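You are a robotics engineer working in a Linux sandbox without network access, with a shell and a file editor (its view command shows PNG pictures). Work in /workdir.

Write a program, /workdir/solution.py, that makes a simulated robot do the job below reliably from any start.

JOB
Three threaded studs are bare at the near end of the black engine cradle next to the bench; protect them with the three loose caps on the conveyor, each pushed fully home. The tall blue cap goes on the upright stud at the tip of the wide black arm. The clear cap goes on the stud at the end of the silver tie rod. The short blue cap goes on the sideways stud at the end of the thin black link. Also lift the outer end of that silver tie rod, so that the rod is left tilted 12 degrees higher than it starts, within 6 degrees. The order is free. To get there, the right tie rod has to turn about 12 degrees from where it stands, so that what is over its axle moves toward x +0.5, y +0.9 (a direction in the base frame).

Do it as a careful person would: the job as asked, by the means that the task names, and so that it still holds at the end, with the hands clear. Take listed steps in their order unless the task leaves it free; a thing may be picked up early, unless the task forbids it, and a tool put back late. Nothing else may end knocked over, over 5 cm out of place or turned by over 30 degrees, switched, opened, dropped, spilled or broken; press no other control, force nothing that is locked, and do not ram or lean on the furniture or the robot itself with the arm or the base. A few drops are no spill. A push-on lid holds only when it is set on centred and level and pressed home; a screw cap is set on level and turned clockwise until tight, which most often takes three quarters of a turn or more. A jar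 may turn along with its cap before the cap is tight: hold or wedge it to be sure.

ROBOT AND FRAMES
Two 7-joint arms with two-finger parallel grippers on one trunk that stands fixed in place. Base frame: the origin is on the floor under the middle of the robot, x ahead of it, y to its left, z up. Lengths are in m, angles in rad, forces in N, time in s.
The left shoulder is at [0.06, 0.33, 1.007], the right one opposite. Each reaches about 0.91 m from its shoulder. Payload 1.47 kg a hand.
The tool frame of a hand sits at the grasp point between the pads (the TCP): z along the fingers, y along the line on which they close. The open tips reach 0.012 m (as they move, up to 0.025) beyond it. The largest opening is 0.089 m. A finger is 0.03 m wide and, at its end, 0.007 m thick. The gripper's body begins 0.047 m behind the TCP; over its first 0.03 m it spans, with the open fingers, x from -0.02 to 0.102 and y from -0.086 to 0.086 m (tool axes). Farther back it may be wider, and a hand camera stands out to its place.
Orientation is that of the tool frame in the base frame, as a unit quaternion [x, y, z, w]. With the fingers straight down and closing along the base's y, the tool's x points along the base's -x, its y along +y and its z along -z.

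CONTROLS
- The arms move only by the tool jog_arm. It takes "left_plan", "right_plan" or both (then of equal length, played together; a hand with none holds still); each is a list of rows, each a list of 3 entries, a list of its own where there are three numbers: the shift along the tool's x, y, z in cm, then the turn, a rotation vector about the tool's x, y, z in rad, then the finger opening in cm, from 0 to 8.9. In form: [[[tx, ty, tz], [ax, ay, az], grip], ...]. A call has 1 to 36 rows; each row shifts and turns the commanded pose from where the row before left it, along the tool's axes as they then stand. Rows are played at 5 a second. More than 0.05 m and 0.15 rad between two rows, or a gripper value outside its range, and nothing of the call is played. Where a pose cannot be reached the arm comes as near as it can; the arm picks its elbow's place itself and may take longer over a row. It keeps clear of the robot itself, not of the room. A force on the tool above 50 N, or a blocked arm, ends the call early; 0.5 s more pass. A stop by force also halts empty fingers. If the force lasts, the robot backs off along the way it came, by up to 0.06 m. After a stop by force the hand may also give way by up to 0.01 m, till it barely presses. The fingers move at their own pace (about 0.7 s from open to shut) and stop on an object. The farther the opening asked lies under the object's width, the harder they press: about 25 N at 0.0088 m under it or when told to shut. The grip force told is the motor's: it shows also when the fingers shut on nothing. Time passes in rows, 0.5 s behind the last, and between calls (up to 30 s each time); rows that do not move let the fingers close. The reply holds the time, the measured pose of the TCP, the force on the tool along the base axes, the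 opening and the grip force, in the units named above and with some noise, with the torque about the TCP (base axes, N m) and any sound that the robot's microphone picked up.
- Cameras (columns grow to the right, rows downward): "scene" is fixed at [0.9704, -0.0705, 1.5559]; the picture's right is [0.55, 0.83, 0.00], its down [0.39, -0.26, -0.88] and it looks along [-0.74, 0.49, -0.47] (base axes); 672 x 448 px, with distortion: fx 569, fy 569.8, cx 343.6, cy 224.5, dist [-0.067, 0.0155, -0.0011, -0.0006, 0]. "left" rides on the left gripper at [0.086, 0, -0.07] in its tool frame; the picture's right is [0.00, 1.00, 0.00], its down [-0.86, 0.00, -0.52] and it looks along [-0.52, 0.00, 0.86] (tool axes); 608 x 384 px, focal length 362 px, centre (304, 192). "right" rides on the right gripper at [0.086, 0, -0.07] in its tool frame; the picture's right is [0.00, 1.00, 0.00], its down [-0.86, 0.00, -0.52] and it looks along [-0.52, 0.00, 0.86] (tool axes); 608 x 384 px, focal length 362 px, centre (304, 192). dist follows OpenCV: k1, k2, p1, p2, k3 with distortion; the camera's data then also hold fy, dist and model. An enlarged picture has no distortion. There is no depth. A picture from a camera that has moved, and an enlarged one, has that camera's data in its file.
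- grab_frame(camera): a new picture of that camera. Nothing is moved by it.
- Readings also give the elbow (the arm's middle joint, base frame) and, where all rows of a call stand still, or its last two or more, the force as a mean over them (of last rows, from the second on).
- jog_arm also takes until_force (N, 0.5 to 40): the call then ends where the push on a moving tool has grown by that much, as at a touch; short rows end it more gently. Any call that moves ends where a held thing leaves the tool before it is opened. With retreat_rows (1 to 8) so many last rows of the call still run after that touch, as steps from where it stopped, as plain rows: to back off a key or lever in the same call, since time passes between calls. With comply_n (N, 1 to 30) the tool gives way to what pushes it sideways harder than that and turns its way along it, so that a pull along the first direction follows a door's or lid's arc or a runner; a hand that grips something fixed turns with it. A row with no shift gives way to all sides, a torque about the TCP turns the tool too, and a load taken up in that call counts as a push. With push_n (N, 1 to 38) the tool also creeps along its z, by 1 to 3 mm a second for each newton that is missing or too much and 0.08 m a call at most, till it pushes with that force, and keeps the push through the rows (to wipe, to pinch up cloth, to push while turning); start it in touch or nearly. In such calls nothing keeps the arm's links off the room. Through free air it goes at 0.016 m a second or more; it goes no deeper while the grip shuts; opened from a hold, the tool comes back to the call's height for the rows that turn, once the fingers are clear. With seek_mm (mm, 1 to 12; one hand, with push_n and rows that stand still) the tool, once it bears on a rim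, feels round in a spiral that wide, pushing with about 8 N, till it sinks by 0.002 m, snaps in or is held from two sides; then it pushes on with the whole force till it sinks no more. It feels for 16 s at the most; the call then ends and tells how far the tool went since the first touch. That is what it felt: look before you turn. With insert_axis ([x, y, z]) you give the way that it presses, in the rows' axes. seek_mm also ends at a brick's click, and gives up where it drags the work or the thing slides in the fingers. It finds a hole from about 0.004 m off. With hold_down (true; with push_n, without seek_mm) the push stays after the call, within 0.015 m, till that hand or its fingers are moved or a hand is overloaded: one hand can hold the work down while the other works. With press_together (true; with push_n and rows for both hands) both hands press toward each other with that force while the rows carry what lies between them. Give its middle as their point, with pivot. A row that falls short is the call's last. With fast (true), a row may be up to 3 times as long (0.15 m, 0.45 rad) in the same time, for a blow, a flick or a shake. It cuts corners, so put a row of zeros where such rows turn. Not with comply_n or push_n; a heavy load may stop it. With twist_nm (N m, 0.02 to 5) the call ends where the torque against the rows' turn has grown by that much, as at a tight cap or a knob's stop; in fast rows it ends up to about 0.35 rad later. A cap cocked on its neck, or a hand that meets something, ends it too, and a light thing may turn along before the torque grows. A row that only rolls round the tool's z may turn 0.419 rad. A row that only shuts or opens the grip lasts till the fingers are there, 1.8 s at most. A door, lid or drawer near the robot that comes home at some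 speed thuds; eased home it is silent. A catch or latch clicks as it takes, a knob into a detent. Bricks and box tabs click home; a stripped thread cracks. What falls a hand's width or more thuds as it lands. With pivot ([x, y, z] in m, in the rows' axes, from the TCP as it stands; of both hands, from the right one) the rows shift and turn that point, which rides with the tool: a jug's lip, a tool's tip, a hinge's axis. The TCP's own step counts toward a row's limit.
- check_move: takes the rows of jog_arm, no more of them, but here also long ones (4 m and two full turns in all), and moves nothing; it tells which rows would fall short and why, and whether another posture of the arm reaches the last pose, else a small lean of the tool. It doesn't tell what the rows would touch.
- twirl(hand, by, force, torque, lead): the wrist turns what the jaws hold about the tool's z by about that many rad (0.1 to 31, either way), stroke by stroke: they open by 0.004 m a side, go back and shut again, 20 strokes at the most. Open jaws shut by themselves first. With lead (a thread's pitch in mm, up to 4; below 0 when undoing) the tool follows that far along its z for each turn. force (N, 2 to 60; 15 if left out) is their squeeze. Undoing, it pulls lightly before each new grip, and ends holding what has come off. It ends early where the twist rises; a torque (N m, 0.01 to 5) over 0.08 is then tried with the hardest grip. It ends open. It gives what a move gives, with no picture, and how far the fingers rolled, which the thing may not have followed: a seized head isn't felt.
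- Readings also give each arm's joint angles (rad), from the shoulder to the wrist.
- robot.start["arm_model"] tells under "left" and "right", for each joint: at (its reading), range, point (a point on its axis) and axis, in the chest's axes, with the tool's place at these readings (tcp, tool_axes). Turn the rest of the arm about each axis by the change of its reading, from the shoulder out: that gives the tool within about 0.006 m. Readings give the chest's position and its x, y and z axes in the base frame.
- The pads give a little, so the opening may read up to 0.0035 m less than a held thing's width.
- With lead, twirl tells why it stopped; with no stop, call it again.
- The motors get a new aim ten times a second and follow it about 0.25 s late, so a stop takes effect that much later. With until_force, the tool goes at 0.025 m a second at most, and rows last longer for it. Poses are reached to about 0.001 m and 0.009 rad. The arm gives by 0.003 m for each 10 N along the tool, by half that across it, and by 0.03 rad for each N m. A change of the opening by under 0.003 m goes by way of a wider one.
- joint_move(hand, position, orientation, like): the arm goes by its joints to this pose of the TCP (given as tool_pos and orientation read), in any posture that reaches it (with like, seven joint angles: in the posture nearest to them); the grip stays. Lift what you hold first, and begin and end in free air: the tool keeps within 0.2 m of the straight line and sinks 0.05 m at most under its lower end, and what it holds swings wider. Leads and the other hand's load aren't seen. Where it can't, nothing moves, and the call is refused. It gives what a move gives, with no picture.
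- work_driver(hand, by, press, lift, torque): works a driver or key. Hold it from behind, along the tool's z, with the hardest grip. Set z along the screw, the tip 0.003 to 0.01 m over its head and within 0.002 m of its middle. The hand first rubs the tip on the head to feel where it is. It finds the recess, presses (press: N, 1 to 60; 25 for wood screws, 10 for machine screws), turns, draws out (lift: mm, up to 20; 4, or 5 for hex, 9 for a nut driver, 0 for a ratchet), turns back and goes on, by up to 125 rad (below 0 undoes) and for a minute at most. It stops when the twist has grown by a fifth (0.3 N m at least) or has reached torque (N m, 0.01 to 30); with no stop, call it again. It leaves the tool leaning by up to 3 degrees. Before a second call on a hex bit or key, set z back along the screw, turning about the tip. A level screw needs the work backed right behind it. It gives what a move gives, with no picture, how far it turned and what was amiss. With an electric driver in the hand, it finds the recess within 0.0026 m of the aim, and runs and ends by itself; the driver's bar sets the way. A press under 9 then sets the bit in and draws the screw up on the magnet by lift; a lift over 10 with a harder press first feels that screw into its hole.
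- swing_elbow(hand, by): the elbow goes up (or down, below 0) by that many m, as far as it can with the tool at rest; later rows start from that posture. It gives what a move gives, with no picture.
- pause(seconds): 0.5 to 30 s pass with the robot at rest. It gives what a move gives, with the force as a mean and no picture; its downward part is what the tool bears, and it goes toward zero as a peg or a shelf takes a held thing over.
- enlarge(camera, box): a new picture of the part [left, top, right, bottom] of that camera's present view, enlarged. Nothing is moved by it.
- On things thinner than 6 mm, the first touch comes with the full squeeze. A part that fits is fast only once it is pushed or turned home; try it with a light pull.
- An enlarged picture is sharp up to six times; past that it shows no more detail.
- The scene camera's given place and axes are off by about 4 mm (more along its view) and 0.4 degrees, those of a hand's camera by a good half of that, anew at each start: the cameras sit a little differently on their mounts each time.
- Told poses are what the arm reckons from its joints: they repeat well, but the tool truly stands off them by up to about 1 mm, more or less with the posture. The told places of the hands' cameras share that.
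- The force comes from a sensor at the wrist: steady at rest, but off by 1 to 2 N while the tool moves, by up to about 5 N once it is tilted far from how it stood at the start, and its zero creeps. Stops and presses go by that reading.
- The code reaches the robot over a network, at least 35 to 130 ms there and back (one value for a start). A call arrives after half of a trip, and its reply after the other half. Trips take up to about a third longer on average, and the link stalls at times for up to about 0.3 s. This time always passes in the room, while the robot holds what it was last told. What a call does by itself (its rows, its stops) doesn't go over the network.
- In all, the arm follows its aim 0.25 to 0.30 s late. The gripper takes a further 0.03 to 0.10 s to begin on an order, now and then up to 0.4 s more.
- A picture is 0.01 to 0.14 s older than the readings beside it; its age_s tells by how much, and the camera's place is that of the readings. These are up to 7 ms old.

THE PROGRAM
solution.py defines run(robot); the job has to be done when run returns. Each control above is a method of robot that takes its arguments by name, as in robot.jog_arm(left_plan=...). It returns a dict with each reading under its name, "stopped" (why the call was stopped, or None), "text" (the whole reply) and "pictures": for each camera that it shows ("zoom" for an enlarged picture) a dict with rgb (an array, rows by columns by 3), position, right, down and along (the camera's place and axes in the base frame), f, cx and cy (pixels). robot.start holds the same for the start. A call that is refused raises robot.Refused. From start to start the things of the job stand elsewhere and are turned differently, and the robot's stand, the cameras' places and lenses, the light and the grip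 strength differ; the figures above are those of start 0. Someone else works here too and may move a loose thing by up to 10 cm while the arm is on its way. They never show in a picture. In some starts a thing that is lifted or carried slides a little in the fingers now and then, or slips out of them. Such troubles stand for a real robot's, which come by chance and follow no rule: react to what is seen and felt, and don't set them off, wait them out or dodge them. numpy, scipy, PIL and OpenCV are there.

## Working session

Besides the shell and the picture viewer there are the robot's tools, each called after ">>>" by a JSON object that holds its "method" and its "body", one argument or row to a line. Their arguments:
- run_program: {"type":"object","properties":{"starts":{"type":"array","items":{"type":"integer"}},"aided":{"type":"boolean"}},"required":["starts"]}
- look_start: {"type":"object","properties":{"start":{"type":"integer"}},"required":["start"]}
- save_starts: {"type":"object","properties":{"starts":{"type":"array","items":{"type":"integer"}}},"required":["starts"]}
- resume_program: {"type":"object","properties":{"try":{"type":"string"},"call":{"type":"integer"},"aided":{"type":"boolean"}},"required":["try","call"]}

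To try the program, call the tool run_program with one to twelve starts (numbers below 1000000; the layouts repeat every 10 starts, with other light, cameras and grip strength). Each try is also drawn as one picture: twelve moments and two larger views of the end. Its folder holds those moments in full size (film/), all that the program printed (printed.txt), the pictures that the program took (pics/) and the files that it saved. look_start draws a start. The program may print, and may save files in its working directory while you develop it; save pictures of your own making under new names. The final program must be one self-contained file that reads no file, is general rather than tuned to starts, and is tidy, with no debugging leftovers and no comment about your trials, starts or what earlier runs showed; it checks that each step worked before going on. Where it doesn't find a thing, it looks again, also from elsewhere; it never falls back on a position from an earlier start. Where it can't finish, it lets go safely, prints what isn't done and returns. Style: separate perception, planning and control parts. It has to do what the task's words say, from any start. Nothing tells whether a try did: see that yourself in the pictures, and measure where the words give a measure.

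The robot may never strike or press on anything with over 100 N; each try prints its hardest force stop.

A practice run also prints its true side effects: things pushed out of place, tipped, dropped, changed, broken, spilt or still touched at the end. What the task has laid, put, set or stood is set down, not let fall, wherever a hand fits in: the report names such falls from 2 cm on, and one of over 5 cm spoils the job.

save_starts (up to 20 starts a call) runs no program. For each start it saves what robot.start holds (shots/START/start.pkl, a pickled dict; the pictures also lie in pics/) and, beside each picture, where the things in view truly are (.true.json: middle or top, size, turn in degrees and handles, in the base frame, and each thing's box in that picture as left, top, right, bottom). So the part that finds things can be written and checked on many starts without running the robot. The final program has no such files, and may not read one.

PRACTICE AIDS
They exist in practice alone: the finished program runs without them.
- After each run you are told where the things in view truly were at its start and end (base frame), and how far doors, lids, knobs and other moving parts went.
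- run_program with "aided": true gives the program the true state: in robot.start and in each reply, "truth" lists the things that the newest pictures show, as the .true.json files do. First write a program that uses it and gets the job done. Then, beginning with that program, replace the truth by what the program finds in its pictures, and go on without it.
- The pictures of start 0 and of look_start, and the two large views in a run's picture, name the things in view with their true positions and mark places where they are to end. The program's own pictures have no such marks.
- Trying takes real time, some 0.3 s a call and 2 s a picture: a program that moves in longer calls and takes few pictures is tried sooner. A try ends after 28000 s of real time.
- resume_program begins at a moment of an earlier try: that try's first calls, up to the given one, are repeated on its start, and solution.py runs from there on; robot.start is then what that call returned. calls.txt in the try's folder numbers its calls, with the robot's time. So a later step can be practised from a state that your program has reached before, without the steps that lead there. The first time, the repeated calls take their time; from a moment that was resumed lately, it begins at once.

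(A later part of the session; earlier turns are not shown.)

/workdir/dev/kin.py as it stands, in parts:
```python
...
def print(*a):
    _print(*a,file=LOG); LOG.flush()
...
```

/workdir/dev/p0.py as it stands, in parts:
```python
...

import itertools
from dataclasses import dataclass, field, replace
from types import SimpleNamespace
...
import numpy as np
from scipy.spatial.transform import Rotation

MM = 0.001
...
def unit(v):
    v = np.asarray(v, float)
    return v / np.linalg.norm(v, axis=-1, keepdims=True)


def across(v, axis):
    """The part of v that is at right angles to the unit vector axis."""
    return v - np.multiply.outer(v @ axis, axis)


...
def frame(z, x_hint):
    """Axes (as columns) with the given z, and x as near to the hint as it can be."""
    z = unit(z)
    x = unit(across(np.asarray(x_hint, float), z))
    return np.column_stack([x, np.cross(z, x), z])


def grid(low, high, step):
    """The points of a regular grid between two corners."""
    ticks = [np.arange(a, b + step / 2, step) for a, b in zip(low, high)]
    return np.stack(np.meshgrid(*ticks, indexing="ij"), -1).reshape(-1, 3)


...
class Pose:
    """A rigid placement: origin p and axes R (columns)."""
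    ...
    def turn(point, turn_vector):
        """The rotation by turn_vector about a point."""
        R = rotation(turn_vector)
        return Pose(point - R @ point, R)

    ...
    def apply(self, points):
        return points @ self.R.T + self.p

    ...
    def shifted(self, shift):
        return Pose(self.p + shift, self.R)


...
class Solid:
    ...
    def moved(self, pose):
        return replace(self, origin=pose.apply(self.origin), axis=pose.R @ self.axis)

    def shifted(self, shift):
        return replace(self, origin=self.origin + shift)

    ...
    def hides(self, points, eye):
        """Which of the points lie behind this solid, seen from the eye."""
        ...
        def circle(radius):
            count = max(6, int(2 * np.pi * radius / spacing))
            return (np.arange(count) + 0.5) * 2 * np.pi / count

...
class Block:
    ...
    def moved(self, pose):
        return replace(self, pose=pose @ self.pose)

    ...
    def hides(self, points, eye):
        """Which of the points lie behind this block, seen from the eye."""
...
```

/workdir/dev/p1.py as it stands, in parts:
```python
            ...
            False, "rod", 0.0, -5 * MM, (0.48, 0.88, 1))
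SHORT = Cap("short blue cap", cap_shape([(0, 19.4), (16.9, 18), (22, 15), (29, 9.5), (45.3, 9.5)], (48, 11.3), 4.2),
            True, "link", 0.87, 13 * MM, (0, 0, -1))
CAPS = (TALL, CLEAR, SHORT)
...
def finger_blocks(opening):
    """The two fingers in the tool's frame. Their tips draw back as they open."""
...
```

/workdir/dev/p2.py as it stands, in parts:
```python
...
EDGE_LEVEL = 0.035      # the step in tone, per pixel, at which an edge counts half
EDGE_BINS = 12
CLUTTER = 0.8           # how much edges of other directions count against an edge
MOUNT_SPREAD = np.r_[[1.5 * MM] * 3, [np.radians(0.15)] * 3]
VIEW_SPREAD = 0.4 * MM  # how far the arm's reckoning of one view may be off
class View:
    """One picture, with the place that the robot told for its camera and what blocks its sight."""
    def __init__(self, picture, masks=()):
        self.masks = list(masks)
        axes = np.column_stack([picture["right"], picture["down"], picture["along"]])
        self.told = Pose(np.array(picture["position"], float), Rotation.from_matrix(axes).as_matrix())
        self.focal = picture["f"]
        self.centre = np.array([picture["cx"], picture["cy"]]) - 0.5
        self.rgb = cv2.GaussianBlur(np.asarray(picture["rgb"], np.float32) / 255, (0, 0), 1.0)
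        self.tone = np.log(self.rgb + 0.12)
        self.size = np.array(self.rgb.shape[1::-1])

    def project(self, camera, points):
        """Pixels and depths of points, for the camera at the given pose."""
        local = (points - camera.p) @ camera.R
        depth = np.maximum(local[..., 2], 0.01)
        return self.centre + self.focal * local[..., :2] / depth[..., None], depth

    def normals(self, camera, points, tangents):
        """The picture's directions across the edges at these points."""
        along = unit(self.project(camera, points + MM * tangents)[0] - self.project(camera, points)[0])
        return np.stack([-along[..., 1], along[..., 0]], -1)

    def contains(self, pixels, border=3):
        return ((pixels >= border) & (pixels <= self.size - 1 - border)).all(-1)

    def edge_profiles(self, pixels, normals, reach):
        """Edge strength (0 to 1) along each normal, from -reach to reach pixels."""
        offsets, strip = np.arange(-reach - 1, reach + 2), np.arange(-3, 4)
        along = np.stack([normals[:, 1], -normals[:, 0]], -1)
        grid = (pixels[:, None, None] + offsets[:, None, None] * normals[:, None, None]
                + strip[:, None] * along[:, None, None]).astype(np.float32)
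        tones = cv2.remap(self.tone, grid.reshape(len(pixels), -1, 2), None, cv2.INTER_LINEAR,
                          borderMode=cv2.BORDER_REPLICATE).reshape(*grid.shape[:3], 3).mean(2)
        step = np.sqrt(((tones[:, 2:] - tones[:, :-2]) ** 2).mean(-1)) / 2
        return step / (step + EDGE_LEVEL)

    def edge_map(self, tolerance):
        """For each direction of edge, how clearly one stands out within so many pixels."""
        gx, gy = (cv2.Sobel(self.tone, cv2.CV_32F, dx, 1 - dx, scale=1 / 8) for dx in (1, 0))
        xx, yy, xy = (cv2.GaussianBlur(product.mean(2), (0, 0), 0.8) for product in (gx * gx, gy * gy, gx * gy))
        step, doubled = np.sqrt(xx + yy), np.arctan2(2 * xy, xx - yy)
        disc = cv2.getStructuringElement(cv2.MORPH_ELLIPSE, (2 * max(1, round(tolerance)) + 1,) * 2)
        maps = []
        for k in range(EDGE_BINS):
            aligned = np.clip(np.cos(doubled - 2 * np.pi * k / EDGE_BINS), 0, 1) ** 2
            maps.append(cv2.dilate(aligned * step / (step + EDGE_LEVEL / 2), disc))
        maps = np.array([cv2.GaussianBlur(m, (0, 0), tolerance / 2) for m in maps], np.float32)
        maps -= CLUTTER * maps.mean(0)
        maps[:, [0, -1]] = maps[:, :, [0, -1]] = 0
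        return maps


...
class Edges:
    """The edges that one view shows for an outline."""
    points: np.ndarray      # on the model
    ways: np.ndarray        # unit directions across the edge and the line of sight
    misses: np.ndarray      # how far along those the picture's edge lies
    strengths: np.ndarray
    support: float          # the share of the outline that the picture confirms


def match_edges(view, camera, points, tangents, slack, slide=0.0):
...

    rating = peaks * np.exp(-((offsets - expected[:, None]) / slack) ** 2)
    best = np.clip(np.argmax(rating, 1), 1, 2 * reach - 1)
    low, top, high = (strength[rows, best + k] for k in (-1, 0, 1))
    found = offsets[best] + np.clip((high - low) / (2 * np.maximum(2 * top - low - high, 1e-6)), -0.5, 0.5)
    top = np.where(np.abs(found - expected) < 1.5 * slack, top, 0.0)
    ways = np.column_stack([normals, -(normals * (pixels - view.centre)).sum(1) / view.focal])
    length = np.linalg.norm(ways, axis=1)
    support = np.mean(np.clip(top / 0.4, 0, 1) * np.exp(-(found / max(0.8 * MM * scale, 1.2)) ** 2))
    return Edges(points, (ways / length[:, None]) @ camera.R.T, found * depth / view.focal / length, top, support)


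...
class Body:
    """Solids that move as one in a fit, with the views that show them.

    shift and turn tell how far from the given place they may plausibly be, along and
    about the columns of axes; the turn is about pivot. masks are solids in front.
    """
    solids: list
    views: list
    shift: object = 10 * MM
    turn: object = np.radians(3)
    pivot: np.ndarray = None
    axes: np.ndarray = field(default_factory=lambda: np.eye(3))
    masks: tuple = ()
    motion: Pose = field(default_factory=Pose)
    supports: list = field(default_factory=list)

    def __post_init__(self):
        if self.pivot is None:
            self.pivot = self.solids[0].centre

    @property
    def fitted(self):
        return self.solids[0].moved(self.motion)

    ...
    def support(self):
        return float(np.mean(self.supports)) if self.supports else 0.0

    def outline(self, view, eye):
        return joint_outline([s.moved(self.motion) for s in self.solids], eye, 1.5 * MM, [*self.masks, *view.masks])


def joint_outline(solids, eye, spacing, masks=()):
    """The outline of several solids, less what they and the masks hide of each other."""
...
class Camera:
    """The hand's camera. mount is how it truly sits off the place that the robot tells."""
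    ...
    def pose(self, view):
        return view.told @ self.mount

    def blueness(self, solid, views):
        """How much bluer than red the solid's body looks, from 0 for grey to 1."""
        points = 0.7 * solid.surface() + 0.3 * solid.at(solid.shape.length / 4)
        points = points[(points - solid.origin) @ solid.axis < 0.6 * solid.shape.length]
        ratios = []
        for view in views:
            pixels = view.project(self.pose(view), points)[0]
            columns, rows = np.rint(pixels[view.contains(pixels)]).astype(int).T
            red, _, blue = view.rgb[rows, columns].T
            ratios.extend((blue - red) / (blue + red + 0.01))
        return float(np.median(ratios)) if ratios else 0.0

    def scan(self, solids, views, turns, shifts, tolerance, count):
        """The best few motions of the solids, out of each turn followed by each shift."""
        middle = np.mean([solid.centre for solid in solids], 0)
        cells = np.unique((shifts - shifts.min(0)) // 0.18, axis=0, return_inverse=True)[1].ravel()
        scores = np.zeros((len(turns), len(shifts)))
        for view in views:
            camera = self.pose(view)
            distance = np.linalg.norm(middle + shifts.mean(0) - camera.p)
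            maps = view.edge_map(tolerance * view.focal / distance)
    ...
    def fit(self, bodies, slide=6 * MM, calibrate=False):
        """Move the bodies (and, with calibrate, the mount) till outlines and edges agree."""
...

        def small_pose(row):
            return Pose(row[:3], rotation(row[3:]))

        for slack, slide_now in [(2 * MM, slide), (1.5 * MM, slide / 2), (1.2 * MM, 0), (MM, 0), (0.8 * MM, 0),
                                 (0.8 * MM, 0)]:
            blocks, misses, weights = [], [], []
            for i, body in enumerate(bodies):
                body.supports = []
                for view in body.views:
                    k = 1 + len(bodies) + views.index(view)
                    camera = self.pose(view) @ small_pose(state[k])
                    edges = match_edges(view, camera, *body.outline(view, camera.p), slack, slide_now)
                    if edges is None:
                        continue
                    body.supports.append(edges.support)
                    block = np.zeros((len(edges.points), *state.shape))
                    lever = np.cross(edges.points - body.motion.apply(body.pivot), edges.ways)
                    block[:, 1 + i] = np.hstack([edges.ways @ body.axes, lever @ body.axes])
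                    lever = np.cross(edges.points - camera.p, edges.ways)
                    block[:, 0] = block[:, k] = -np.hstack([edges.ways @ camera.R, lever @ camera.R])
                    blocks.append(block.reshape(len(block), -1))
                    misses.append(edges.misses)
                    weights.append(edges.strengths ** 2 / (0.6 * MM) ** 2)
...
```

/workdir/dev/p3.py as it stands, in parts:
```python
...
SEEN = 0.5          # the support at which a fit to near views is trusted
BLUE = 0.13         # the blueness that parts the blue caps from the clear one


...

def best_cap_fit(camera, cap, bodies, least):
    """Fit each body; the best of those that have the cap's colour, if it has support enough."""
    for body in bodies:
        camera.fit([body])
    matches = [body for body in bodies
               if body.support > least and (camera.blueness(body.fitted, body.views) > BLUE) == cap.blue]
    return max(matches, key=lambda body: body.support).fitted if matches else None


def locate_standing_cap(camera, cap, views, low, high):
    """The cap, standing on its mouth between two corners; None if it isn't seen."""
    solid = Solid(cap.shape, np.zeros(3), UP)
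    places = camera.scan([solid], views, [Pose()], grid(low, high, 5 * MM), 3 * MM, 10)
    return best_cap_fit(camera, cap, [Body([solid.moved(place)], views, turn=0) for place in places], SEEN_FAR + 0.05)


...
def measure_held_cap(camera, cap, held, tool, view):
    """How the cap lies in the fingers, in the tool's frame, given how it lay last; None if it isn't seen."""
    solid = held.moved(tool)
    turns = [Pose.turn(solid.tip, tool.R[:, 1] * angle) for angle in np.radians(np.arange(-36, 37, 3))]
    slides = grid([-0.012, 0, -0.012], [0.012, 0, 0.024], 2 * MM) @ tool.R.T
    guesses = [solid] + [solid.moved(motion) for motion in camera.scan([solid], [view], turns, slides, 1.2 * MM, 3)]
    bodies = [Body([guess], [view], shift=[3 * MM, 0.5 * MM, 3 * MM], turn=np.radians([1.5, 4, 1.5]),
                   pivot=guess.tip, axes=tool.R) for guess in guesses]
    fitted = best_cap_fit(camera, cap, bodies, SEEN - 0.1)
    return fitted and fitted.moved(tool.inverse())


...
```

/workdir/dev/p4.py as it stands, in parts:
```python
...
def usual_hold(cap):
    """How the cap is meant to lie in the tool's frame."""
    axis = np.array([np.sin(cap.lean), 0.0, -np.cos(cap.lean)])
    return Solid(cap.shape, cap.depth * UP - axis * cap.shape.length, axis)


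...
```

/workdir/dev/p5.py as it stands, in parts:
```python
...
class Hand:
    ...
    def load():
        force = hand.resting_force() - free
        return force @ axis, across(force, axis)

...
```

View /tmp/m.png

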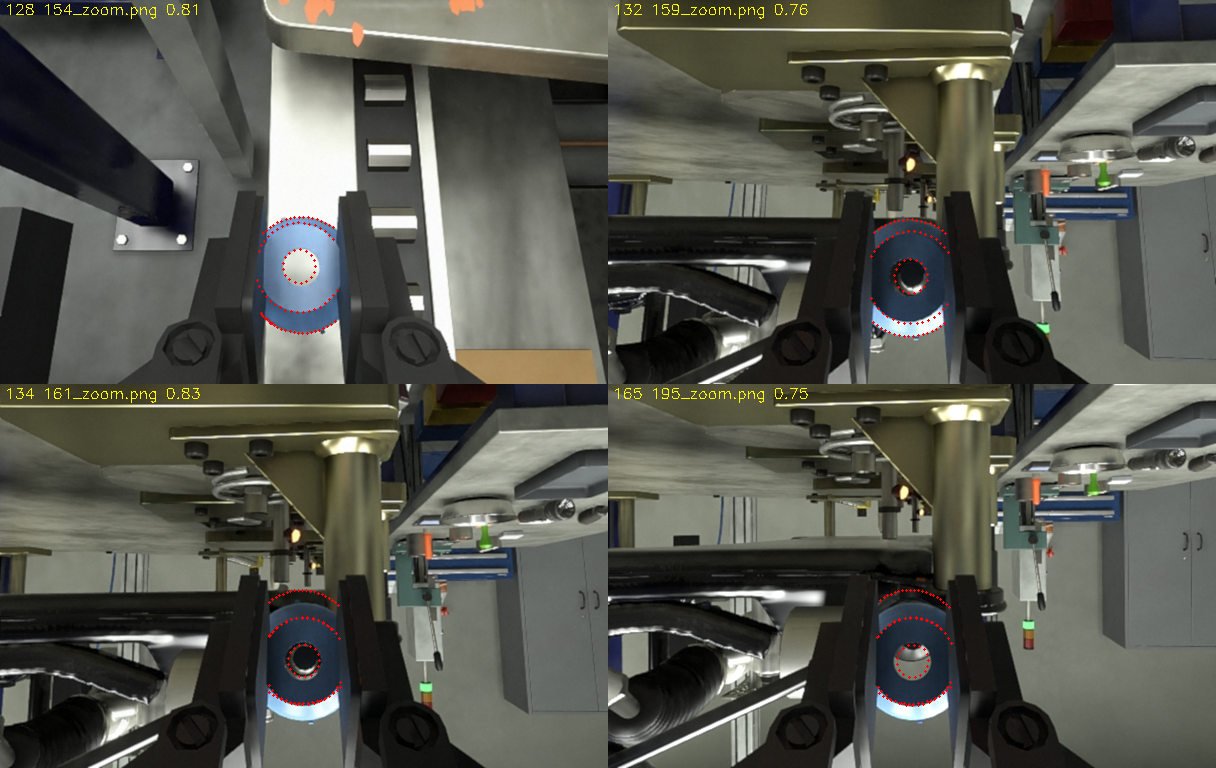

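```bash
cd /workdir; cat runs/014_start13/pics/161_zoom.json; cat > dev/h1.py <<'E'
import sys,pickle,glob,os,re,json
sys.path.insert(0,'/workdir/dev')
src=''.join(open(f'/workdir/dev/p{i}.py').read() for i in range(7)); exec(src)
np.set_printoptions(precision=4,suppress=True,linewidth=170)
def records(d,name):
    R=pickle.load(open(d+'/fits.pkl','rb'))
    pics=sorted((p for p in glob.glob(d+'/pics/*.png') if not os.path.basename(p).startswith('000')),key=lambda p:int(os.path.basename(p).split('_')[0]))
    L=open(d+'/log.txt').read().splitlines()
    ns=[int(l.split()[0]) for l in L if re.match(r'\s+\d+ t\S+ (enlarge|grab_frame)',l)]
    m=dict(zip(ns,pics))
    for nm,cap,n,px,sup,(p,Rm,op,mp,mR) in R:
        if nm!=name: continue
        pic=json.load(open(m[n][:-3]+'json')); pic['rgb']=cv2.imread(m[n])[...,::-1]
        cam=Camera(); cam.mount=Pose(mp,mR); tool=Pose(p,Rm)
        i=next(k for k,l in enumerate(L) if re.match(rf'\s+{n} t',l))
        yield next((c for c in CAPS if c.name==cap),None),n,View(pic,[b.moved(tool) for b in finger_blocks(op)]),cam,tool,L[:i],L[i+1]
def truth(cap,before):
    k={'tall':'b','clea':'t','shor':'s'}[cap.name[:4]]
    for l in before[::-1]:
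        m=re.search(rf'\b{k}\[([-\d.,]+)\](\d+)',l)
        if m: return np.array(m[1].split(','),float),int(m[2])
E
cat > /tmp/t.py <<'E'
exec(open('/workdir/dev/h1.py').read())
ims=[]
for d in ['014_start13','014_start0','014_start6','014_start9']:
  for k,(cap,n,v,cam,tool,before,_) in enumerate(records('/workdir/runs/'+d,'measure_held_cap')):
    if cap.blue and len(ims)<24 and (d=='014_start13' and n<140 or k in(1,6)):
        r,g,b=v.rgb.transpose(2,0,1); bl=(b-r)/(b+r+.01)
        print(d,n,np.median(bl).round(3))
        ims+= [(v.rgb[...,::-1]*255).astype(np.uint8),cv2.applyColorMap(np.clip((bl+.1)*500,0,255).astype(np.uint8),cv2.COLORMAP_TURBO)]
ims=[cv2.resize(i,(304,192)) for i in ims]
while len(ims)%4: ims.append(ims[0]*0)
cv2.imwrite('/tmp/m.png',np.vstack([np.hstack(ims[i:i+4]) for i in range(0,len(ims),4)]))
E
python /tmp/t.py
```

```text
{"position": [0.2642, 0.462, 0.9562], "right": [-0.9977, 0.0666, 0.0131], "down": [0.022, 0.1349, 0.9906], "along": [0.0642, 0.9886, -0.1361], "f": 452.6, "cx": 304.0, "cy": 143.8, "age_s": 0.023}014_start13 55 -0.004
014_start13 59 -0.015
014_start13 128 -0.015
014_start13 132 -0.043
014_start13 134 -0.042
014_start0 59 -0.039
014_start0 134 -0.069
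014_start6 59 -0.012
014_start6 134 -0.041
014_start9 59 0.024
014_start9 138 -0.01
```

View /tmp/m.png

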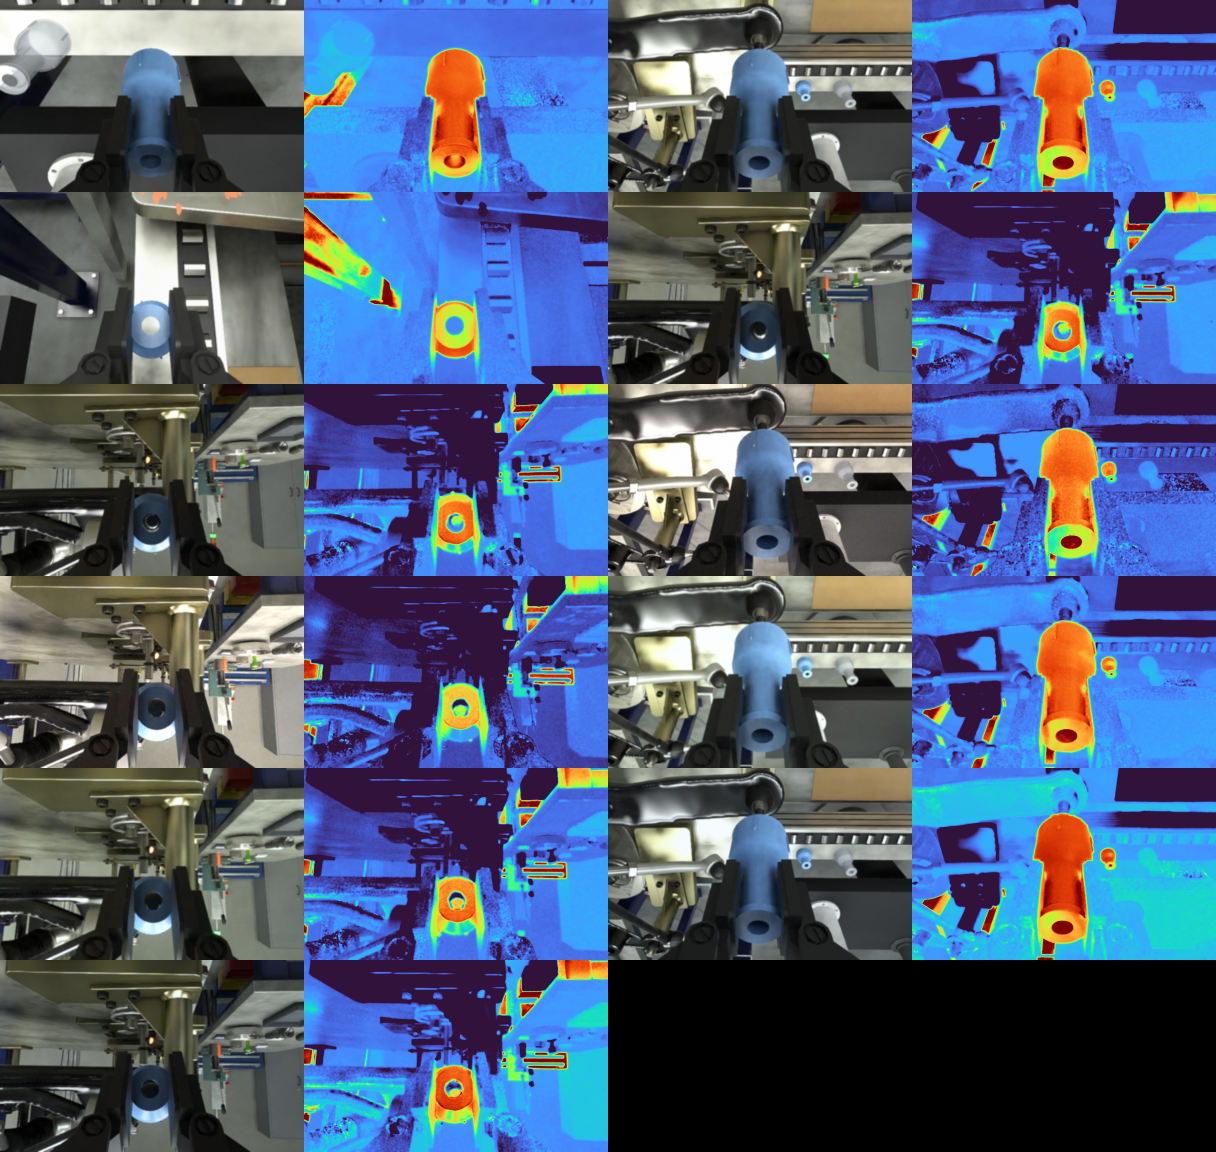

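```bash
cd /workdir/dev; cat > h2.py <<'E'
exec(open('/workdir/dev/h1.py').read())
import time
rng=np.random.default_rng(0); res={c.name:[] for c in CAPS}
for d in sorted(glob.glob('/workdir/runs/01[34]_*')):
  for cap,n,v,cam,tool,before,line in records(d,'measure_held_cap'):
    if not any(k in cap.name for k in sys.argv[1].split(',')): continue
    c,tilt=truth(cap,before)
    if cap is not SHORT and c[1]<0.4: continue
    for k in range(2):
        h=usual_hold(cap)
        if k: h=h.moved(Pose.turn(h.tip,np.array([0,1,0])*rng.choice([-1,1])*rng.uniform(.07,.25))).shifted(np.array([rng.uniform(-.004,.004),0,rng.uniform(-.006,.003)]))
        r=measure_held_cap(cam,cap,h,tool,v)
        if r is None: print(d[-11:],n,k,'None'); continue
        w=r.moved(tool); e=np.degrees(np.arccos(w.axis[2]))-tilt; dc=(w.centre-c)*1000
        res[cap.name].append(np.r_[e,dc])
        if abs(e)>2.5 or np.abs(across(dc,w.axis)).max()>2.5: print(d[-11:],cap.name,n,k,round(e,1),dc.round(1))
for k,v in res.items():
    if v: print(k,len(v),np.mean(v,0).round(2),np.std(v,0).round(2))
E
echo BEFORE; python h2.py short
python - <<'E'
def sub(f,a,b):
    s=open(f).read(); assert s.count(a)==1,(f,a[:40],s.count(a)); open(f,'w').write(s.replace(a,b))
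sub('p0.py','import itertools\n','import copy\nimport itertools\n')
sub('p2.py','''        self.rgb = cv2.GaussianBlur(np.asarray(picture["rgb"], np.float32) / 255, (0, 0), 1.0)
        self.tone = np.log(self.rgb + 0.12)
        self.size = np.array(self.rgb.shape[1::-1])
''','''        rgb = cv2.GaussianBlur(np.asarray(picture["rgb"], np.float32) / 255, (0, 0), 1.0)
        self.size = np.array(rgb.shape[1::-1])
        self.tone = np.log(rgb + 0.12)
        self.blueness = (rgb[..., 2] - rgb[..., 0]) / (rgb[..., 2] + rgb[..., 0] + 0.01)    # 0 for grey
        self.heed = np.ones_like(self.blueness)     # how much an edge counts at each pixel

    def only_blue(self):
        """The view with just those edges that lie on or beside something blue."""
        view = copy.copy(self)
        view.heed = cv2.dilate(np.clip((self.blueness - 0.05) / 0.05, 0, 1), np.ones((5, 5), np.uint8))
        return view
''')
sub('p2.py','''        grid = (pixels[:, None, None] + offsets[:, None, None] * normals[:, None, None]
                + strip[:, None] * along[:, None, None]).astype(np.float32)
        tones = cv2.remap(self.tone, grid.reshape(len(pixels), -1, 2), None, cv2.INTER_LINEAR,
                          borderMode=cv2.BORDER_REPLICATE).reshape(*grid.shape[:3], 3).mean(2)
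        step = np.sqrt(((tones[:, 2:] - tones[:, :-2]) ** 2).mean(-1)) / 2
        return step / (step + EDGE_LEVEL)
''','''        samples = (pixels[:, None, None] + offsets[:, None, None] * normals[:, None, None]
                   + strip[:, None] * along[:, None, None]).astype(np.float32)
        tones, heed = (cv2.remap(image, samples.reshape(len(pixels), -1, 2), None, cv2.INTER_LINEAR,
                                 borderMode=cv2.BORDER_REPLICATE).reshape(*samples.shape[:3], -1).mean(2)
                       for image in (self.tone, self.heed))
        step = np.sqrt(((tones[:, 2:] - tones[:, :-2]) ** 2).mean(-1)) / 2
        return heed[:, 1:-1, 0] * step / (step + EDGE_LEVEL)
''')
sub('p2.py','cv2.dilate(aligned * step /','cv2.dilate(self.heed * aligned * step /')
sub('p2.py','''            red, _, blue = view.rgb[rows, columns].T
            ratios.extend((blue - red) / (blue + red + 0.01))
''','''            ratios.extend(view.blueness[rows, columns])
''')
sub('p3.py','''    solid = held.moved(tool)
''','''    solid, view = held.moved(tool), view.only_blue() if cap.blue else view
''')
E
echo AFTER; python h2.py short,tall,clear
```

```text
BEFORE
014_start12 short blue cap 136 1 -12.7 [ 0.1 -6.1 -4.6]
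014_start13 short blue cap 132 0 2.6 [1.2 6.1 1. ]
014_start13 short blue cap 132 1 2.5 [1.1 4.3 0.6]
014_start13 short blue cap 134 1 -7.2 [ 0.7  6.3 -2.6]
014_start13 short blue cap 165 1 -6.4 [ 1.6  7.  -2. ]
/014_start6 short blue cap 132 1 -11.9 [-1.4 -9.  -5.6]
short blue cap 74 [0.05 0.15 0.66 0.03] [2.54 0.69 3.45 1.51]
AFTER
/014_start0 short blue cap 134 0 8.0 [1.4 6.  4.3]
/014_start0 short blue cap 134 1 7.2 [1.4 5.8 3.9]
014_start11 short blue cap 137 1 -11.8 [ 0.9  3.7 -2.5]
014_start11 short blue cap 139 1 8.3 [0.7 1.4 3.8]
014_start13 short blue cap 128 1 6.6 [ 0.3 -1.1 -0. ]
014_start13 short blue cap 132 0 2.5 [1.3 6.1 1. ]
014_start13 short blue cap 165 1 -6.1 [ 1.3  6.1 -2.2]
/014_start4 short blue cap 138 1 6.6 [0.  1.8 2.7]
/014_start8 short blue cap 132 1 10.6 [-0.5  1.1  5.7]
tall blue cap 34 [-0.05 -0.3  -0.27 -0.48] [0.44 0.83 0.81 1.95]
clear cap 30 [ 0.26  0.11 -0.12 -0.18] [0.46 0.68 1.06 1.15]
short blue cap 74 [0.78 0.2  0.96 0.21] [2.81 0.69 3.37 1.53]
```

```bash
cd /workdir/dev; cat > /tmp/t.py <<'E'
exec(open('/workdir/dev/h1.py').read())
rows=[]
for d,N in [('014_start0',134),('014_start11',137),('014_start13',165),('014_start8',132)]:
  for cap,n,v,cam,tool,before,line in records('/workdir/runs/'+d,'measure_held_cap'):
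    if n!=N: continue
    c,tilt=truth(cap,before); h=usual_hold(cap).moved(tool); vb=v.only_blue(); B=[]
    for a in np.radians(np.arange(-15,16,3)):
        g=h.moved(Pose.turn(h.tip,tool.R[:,1]*a))
        b=Body([g],[vb],shift=[3*MM,.5*MM,3*MM],turn=np.radians([1.5,4,1.5]),pivot=g.tip,axes=tool.R); cam.fit([b])
        B.append((round(np.degrees(np.arccos(b.fitted.axis[2]))-tilt,1),round(b.support,2),b))
    print(d,[(float(x),y) for x,y,_ in B])
    good=min(B,key=lambda x:abs(x[0])); bad=max((x for x in B if abs(x[0])>4),key=lambda x:x[1]); ims=[]
    for b in (None,good[2],bad[2]):
        im=(np.clip(np.exp(v.tone)-.12,0,1)**.6*255).astype(np.uint8)[...,::-1]; C=cam.pose(v); u,w=v.project(C,h.tip)[0].astype(int)
        im=cv2.resize(np.ascontiguousarray(im[w-85:w+85,u-70:u+70]),None,fx=2,fy=2,interpolation=cv2.INTER_CUBIC)
        if b:
            for x,y in (v.project(C,b.outline(v,C.p)[0])[0]-[u-70,w-85])*2+.5: cv2.circle(im,(int(round(x)),int(round(y))),1,(0,0,255),-1)
        ims.append(im)
    rows.append(np.vstack(ims))
cv2.imwrite('/tmp/m.png',np.hstack(rows))
E
python /tmp/t.py
```

```text
014_start0 [(13.7, 0.66), (11.0, 0.68), (7.2, 0.7), (5.5, 0.73), (0.7, 0.7), (0.6, 0.7), (0.5, 0.7), (0.5, 0.69), (-0.7, 0.59), (-11.8, 0.69), (-14.2, 0.67)]
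014_start11 [(13.0, 0.64), (10.4, 0.66), (7.1, 0.61), (5.5, 0.68), (0.5, 0.74), (0.5, 0.74), (0.3, 0.68), (0.3, 0.73), (-11.3, 0.6), (-11.5, 0.61), (-13.8, 0.62)]
014_start13 [(18.4, 0.54), (14.9, 0.55), (11.8, 0.55), (10.8, 0.57), (6.7, 0.57), (2.3, 0.68), (1.7, 0.68), (-0.7, 0.66), (-0.8, 0.67), (-6.6, 0.56), (-6.8, 0.57)]
014_start8 [(12.9, 0.59), (8.5, 0.65), (5.8, 0.67), (5.5, 0.67), (0.3, 0.75), (0.3, 0.77), (0.2, 0.77), (0.2, 0.74), (-12.4, 0.64), (-12.5, 0.64), (-12.6, 0.64)]
```

View /tmp/m.png

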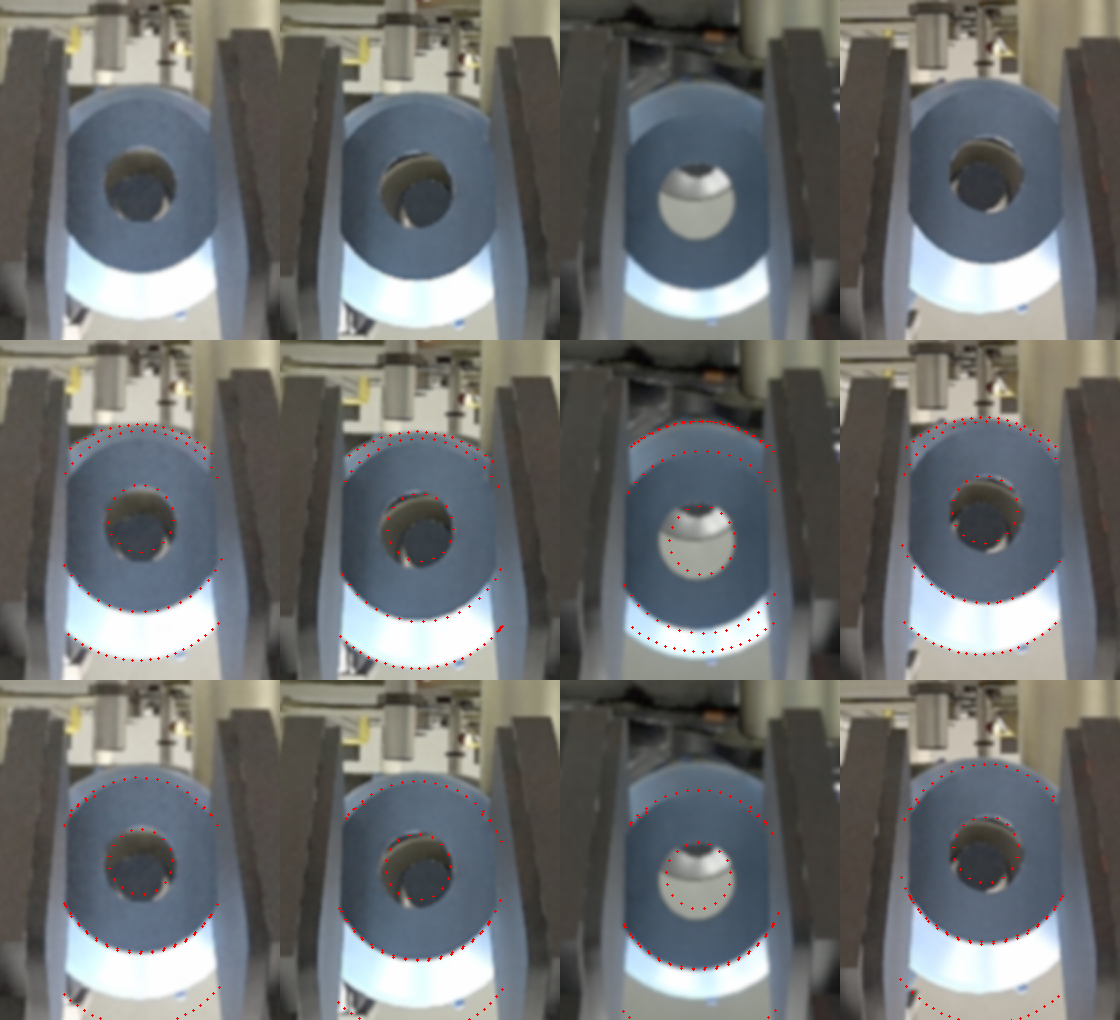

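```bash
cd /workdir/dev; python - <<'E'
def sub(f,a,b):
    s=open(f).read(); assert s.count(a)==1,(f,a[:40],s.count(a)); open(f,'w').write(s.replace(a,b))
sub('p0.py','import copy\n','')
sub('p2.py','''        self.heed = np.ones_like(self.blueness)     # how much an edge counts at each pixel

    def only_blue(self):
        """The view with just those edges that lie on or beside something blue."""
        view = copy.copy(self)
        view.heed = cv2.dilate(np.clip((self.blueness - 0.05) / 0.05, 0, 1), np.ones((5, 5), np.uint8))
        return view
''','')
sub('p2.py','''        tones, heed = (cv2.remap(image, samples.reshape(len(pixels), -1, 2), None, cv2.INTER_LINEAR,
                                 borderMode=cv2.BORDER_REPLICATE).reshape(*samples.shape[:3], -1).mean(2)
                       for image in (self.tone, self.heed))
''','''        tones = cv2.remap(self.tone, samples.reshape(len(pixels), -1, 2), None, cv2.INTER_LINEAR,
                          borderMode=cv2.BORDER_REPLICATE).reshape(*samples.shape[:3], 3).mean(2)
''')
sub('p2.py','heed[:, 1:-1, 0] * step','step')
sub('p2.py','self.heed * aligned','aligned')
sub('p3.py','solid, view = held.moved(tool), view.only_blue() if cap.blue else view','solid = held.moved(tool)')
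sub('p2.py','''    support: float          # the share of the outline that the picture confirms
''','''    support: float          # the share of the outline that the picture confirms
    length: float           # of the outline, where lines that run together count once
''')
sub('p2.py','''    support = np.mean(np.clip(top / 0.4, 0, 1) * np.exp(-(found / max(0.8 * MM * scale, 1.2)) ** 2))
    return Edges(points, (ways / length[:, None]) @ camera.R.T, found * depth / view.focal / length, top, support)
''','''    confirmed = np.clip(top / 0.4, 0, 1) * np.exp(-(found / max(0.8 * MM * scale, 1.2)) ** 2)
    shares = 1 / np.exp(-cdist(pixels, pixels, "sqeuclidean") / (OUTLINE_SPACING * scale) ** 2).sum(1)
    return Edges(points, (ways / length[:, None]) @ camera.R.T, found * depth / view.focal / length, top,
                 np.average(confirmed, weights=shares), shares.sum() * OUTLINE_SPACING * np.sqrt(np.pi))
''')
sub('p0.py','from scipy.spatial.transform','from scipy.spatial.distance import cdist\nfrom scipy.spatial.transform')
sub('p2.py','EDGE_BINS = 12\n','EDGE_BINS = 12\nOUTLINE_SPACING = 1.5 * MM\n')
sub('p2.py','eye, 1.5 * MM, [*self.masks, *view.masks])','eye, OUTLINE_SPACING, view.masks)')
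sub('p2.py','''; the turn is about pivot. masks are solids in front.''','''; the turn is about pivot.''')
sub('p2.py','''    masks: tuple = ()
''','')
sub('p2.py','    supports: list = field(default_factory=list)','    edges: list = field(default_factory=list)')
sub('p2.py','''        return float(np.mean(self.supports)) if self.supports else 0.0
''','''        return float(np.mean([edges.support for edges in self.edges])) if self.edges else 0.0

    @property
    def evidence(self):
        """The length of outline that the pictures confirm, less a part of what they don't."""
        return sum(edges.length * (edges.support - 0.3) for edges in self.edges)
''')
sub('p2.py','body.supports = []','body.edges = []')
sub('p2.py','body.supports.append(edges.support)','body.edges.append(edges)')
sub('p3.py','key=lambda body: body.support).fitted','key=lambda body: body.evidence).fitted')
sub('p1.py','(48, 11.3), 4.2)','(48, 11.3), 4.55)')
sub('p3.py','''    guesses = [solid] + [solid.moved(motion) for motion in camera.scan([solid], [view], turns, slides, 1.2 * MM, 3)]
''','''    motions = [Pose()] + [camera.scan([solid], [view], turns[k:k + 3], slides, 1.2 * MM, 1)[0] for k in range(0, 27, 3)]
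    guesses = [solid.moved(motion) for motion in motions]
''')
sub('p3.py','np.arange(-36, 37, 3)','np.arange(-32.5, 33, 2.5)')
E
time python h2.py short,tall,clear
```

```text
/014_start0 short blue cap 134 1 -19.5 [ 1.5  4.9 -6.7]
014_start10 short blue cap 137 0 -19.0 [ 1.   2.9 -8. ]
014_start11 short blue cap 137 0 -20.5 [ 1.1  3.6 -5.7]
014_start13 short blue cap 128 1 7.4 [ 0.3 -1.5 -0.6]
014_start13 short blue cap 132 0 2.6 [1.3 6.5 1.1]
014_start13 short blue cap 132 1 2.6 [1.3 6.8 1.2]
014_start13 short blue cap 134 0 2.5 [0.9 8.4 1.6]
014_start13 short blue cap 165 0 -6.7 [ 1.7  7.4 -2. ]
014_start13 short blue cap 165 1 -8.2 [ 1.3  6.1 -3. ]
014_start13 short blue cap 197 0 -7.1 [ 0.6  8.1 -1.4]
014_start13 short blue cap 197 1 -8.4 [ 0.4  6.9 -2.4]
/014_start2 short blue cap 141 0 -12.2 [-0.3  3.6 -2.8]
/014_start6 short blue cap 128 1 5.2 [-0.5 -3.5  0.6]
/014_start6 short blue cap 134 0 -11.4 [-0.8  3.  -2.9]
tall blue cap 34 [-0.03 -0.34 -0.27 -0.52] [0.44 0.97 0.81 1.88]
clear cap 30 [ 0.3   0.04 -0.16 -0.4 ] [0.45 0.66 1.06 1.41]
short blue cap 74 [-0.76  0.33  2.89 -0.02] [4.93 0.73 3.24 2.14]
real	2m33.119s
user	2m17.558s
sys	0m15.908s
```

```bash
cd /workdir/dev; python - <<'E'
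def sub(f,a,b):
    s=open(f).read(); assert s.count(a)==1,(f,a[:40],s.count(a)); open(f,'w').write(s.replace(a,b))
sub('p2.py','''        self.blueness = (rgb[..., 2] - rgb[..., 0]) / (rgb[..., 2] + rgb[..., 0] + 0.01)    # 0 for grey
''','''        blueness = (rgb[..., 2] - rgb[..., 0]) / (rgb[..., 2] + rgb[..., 0] + 0.01)
        self.blue = np.clip((blueness - BLUE) / 0.04, -1, 1)    # 1 where it is blue, -1 where it isn't
        self.blue[(rgb[..., 2] > 0.92) & (self.blue < 0)] = 0   # glare may be either
''')
s=open('p2.py').read()
a=s.index('    def blueness'); b=s.index('    def scan')
s=s[:a]+'''    def blue_area(self, solid, view):
        """How much of the solid's silhouette is blue in the view, less how much of it is not."""
        camera, reach = self.pose(view), solid.shape.length
        plane = Pose(solid.centre, frame(solid.centre - camera.p, camera.R[:, 0]))
        points = plane.apply(grid([-0.7 * reach, -0.7 * reach, 0], [0.7 * reach, 0.7 * reach, 0], OUTLINE_SPACING))
        points = points[solid.hides(points + unit(points - camera.p) * reach, camera.p)]
        for mask in view.masks:
            points = points[~mask.hides(points, camera.p)]
        pixels = view.project(camera, points)[0]
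        columns, rows = np.rint(pixels[view.contains(pixels)]).astype(int).T
        return view.blue[rows, columns].sum() * OUTLINE_SPACING ** 2

'''+s[b:]
s=s.replace('EDGE_BINS = 12\n','EDGE_BINS = 12\nBLUE = 0.1              # the excess of blue over red that parts the blue caps from the clear one\n')
open('p2.py','w').write(s)
sub('p3.py','''BLUE = 0.13         # the blueness that parts the blue caps from the clear one
''','')
s=open('p3.py').read()
a=s.index('def best_cap_fit'); b=s.index('def locate_standing_cap')
s=s[:a]+'''def best_cap_fit(camera, cap, bodies, least):
    """Fit each body; the best of those that have the cap's colour and support enough, if any."""
    matches = []
    for body in bodies:
        camera.fit([body])
        blue = sum(camera.blue_area(body.fitted, view) for view in body.views)
        if body.support > least and (blue > 0) == cap.blue:
            matches.append((body.evidence + max(blue, 0.0) / (4 * MM), body.fitted))
    return max(matches, key=lambda pair: pair[0])[1] if matches else None


'''+s[b:]
open('p3.py','w').write(s)
sub('p1.py','(48, 11.3), 4.55)','(48, 11.3), 4.4)')
E
time python h2.py short
```

```text
/014_start0 short blue cap 134 1 -3.2 [ 1.8 10.3  0.4]
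014_start13 short blue cap 128 1 7.6 [  0.1   3.8 -21.9]
014_start13 short blue cap 132 1 -2.8 [ 1.6 15.4 -1.2]
014_start13 short blue cap 134 0 -2.8 [ 1.5 18.3 -0.1]
014_start13 short blue cap 134 1 -2.9 [ 1.5 18.4 -0.1]
014_start13 short blue cap 165 0 -4.6 [ 1.7 17.9  2.8]
014_start13 short blue cap 165 1 -4.8 [ 1.7 18.7  3. ]
014_start13 short blue cap 197 0 -3.2 [ 0.7 14.   2.5]
014_start13 short blue cap 197 1 -3.5 [ 0.8 15.   2.8]
/014_start2 short blue cap 141 0 -3.7 [ 1.3 18.1  0.9]
short blue cap 74 [0.16 0.39 4.41 0.34] [1.8  0.8  5.96 2.94]
real	1m25.843s
user	1m17.733s
sys	0m8.002s
```

```bash
cd /workdir/dev; cat > /tmp/t.py <<'E'
exec(open('/workdir/dev/h1.py').read())
rows=[]
bf=best_cap_fit; KEEP=[]
def best_cap_fit(c,cap,bodies,l): KEEP[:]=bodies; return bf(c,cap,bodies,l)
for d,N in [('014_start13',134),('014_start13',165),('014_start2',141),('014_start13',128)]:
  for cap,n,v,cam,tool,before,line in records('/workdir/runs/'+d,'measure_held_cap'):
    if n!=N: continue
    c,tilt=truth(cap,before); h=usual_hold(cap).moved(tool)
    r=measure_held_cap(cam,cap,usual_hold(cap),tool,v).moved(tool)
    print(d,n)
    for b in KEEP[:8]: print('   tilt',round(np.degrees(np.arccos(b.fitted.axis[2]))-tilt,1),'depth',round(-1000*(b.fitted.centre-c)@r.axis,1),'sup',round(b.support,2),'ev',round(b.evidence*1000),'blue',round(cam.blue_area(b.fitted,v)*1e6/4))
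    ims=[]
    for im,s in (((np.clip(np.exp(v.tone)-.12,0,1)**.6*255).astype(np.uint8)[...,::-1],r),(np.repeat((v.blue[...,None]*127+128).astype(np.uint8),3,2),KEEP[0].fitted)):
        C=cam.pose(v); u,w=v.project(C,h.tip)[0].astype(int)
        im=cv2.resize(np.ascontiguousarray(im[w-85:w+85,u-70:u+70]),None,fx=2,fy=2,interpolation=cv2.INTER_CUBIC)
        for x,y in (v.project(C,joint_outline([s],C.p,1.5*MM,v.masks)[0])[0]-[u-70,w-85])*2+.5: cv2.circle(im,(int(round(x)),int(round(y))),1,(0,0,255),-1)
        ims.append(im)
    rows.append(np.vstack(ims))
cv2.imwrite('/tmp/m.png',np.hstack(rows))
E
python /tmp/t.py
```

```text
014_start13 134
   tilt 2.0 depth -2.3 sup 0.76 ev 63 blue 118
   tilt 28.8 depth -3.0 sup 0.77 ev 38 blue 14
   tilt 27.3 depth -4.0 sup 0.8 ev 40 blue 20
   tilt 13.7 depth 19.8 sup 0.63 ev 39 blue 154
   tilt 13.1 depth 19.9 sup 0.63 ev 39 blue 156
   tilt 2.5 depth 9.9 sup 0.74 ev 63 blue 128
   tilt -2.8 depth 18.2 sup 0.7 ev 59 blue 144
   tilt -7.2 depth 6.3 sup 0.82 ev 59 blue 102
014_start13 165
   tilt 4.0 depth -0.1 sup 0.61 ev 37 blue 75
   tilt 29.8 depth -3.1 sup 0.67 ev 30 blue 5
   tilt 26.3 depth -1.8 sup 0.68 ev 32 blue 5
   tilt 18.1 depth 12.5 sup 0.53 ev 26 blue 12
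   tilt 10.9 depth 18.8 sup 0.59 ev 35 blue 99
   tilt 2.9 depth 13.9 sup 0.58 ev 40 blue 100
   tilt -4.6 depth 18.2 sup 0.61 ev 39 blue 120
   tilt -6.9 depth 7.0 sup 0.72 ev 48 blue 80
014_start2 141
   tilt 1.6 depth -2.7 sup 0.72 ev 57 blue 121
   tilt 28.6 depth -9.5 sup 0.71 ev 35 blue 20
   tilt 24.6 depth -7.2 sup 0.77 ev 40 blue 16
   tilt 13.8 depth 2.1 sup 0.71 ev 47 blue 60
   tilt 11.4 depth 1.7 sup 0.75 ev 52 blue 69
   tilt 1.6 depth -2.2 sup 0.71 ev 56 blue 120
   tilt -3.7 depth 18.2 sup 0.62 ev 51 blue 143
   tilt -12.1 depth 3.4 sup 0.8 ev 58 blue 74
014_start13 128
   tilt -0.3 depth 0.6 sup 0.79 ev 68 blue 123
   tilt 22.8 depth -3.5 sup 0.63 ev 30 blue 20
   tilt 20.8 depth -3.3 sup 0.68 ev 37 blue 33
   tilt 8.2 depth 23.0 sup 0.52 ev 28 blue 156
   tilt 8.0 depth 22.7 sup 0.53 ev 29 blue 154
   tilt -0.4 depth 1.7 sup 0.8 ev 70 blue 124
   tilt 4.2 depth 16.5 sup 0.52 ev 34 blue 129
   tilt 9.8 depth 1.9 sup 0.63 ev 40 blue 85
```

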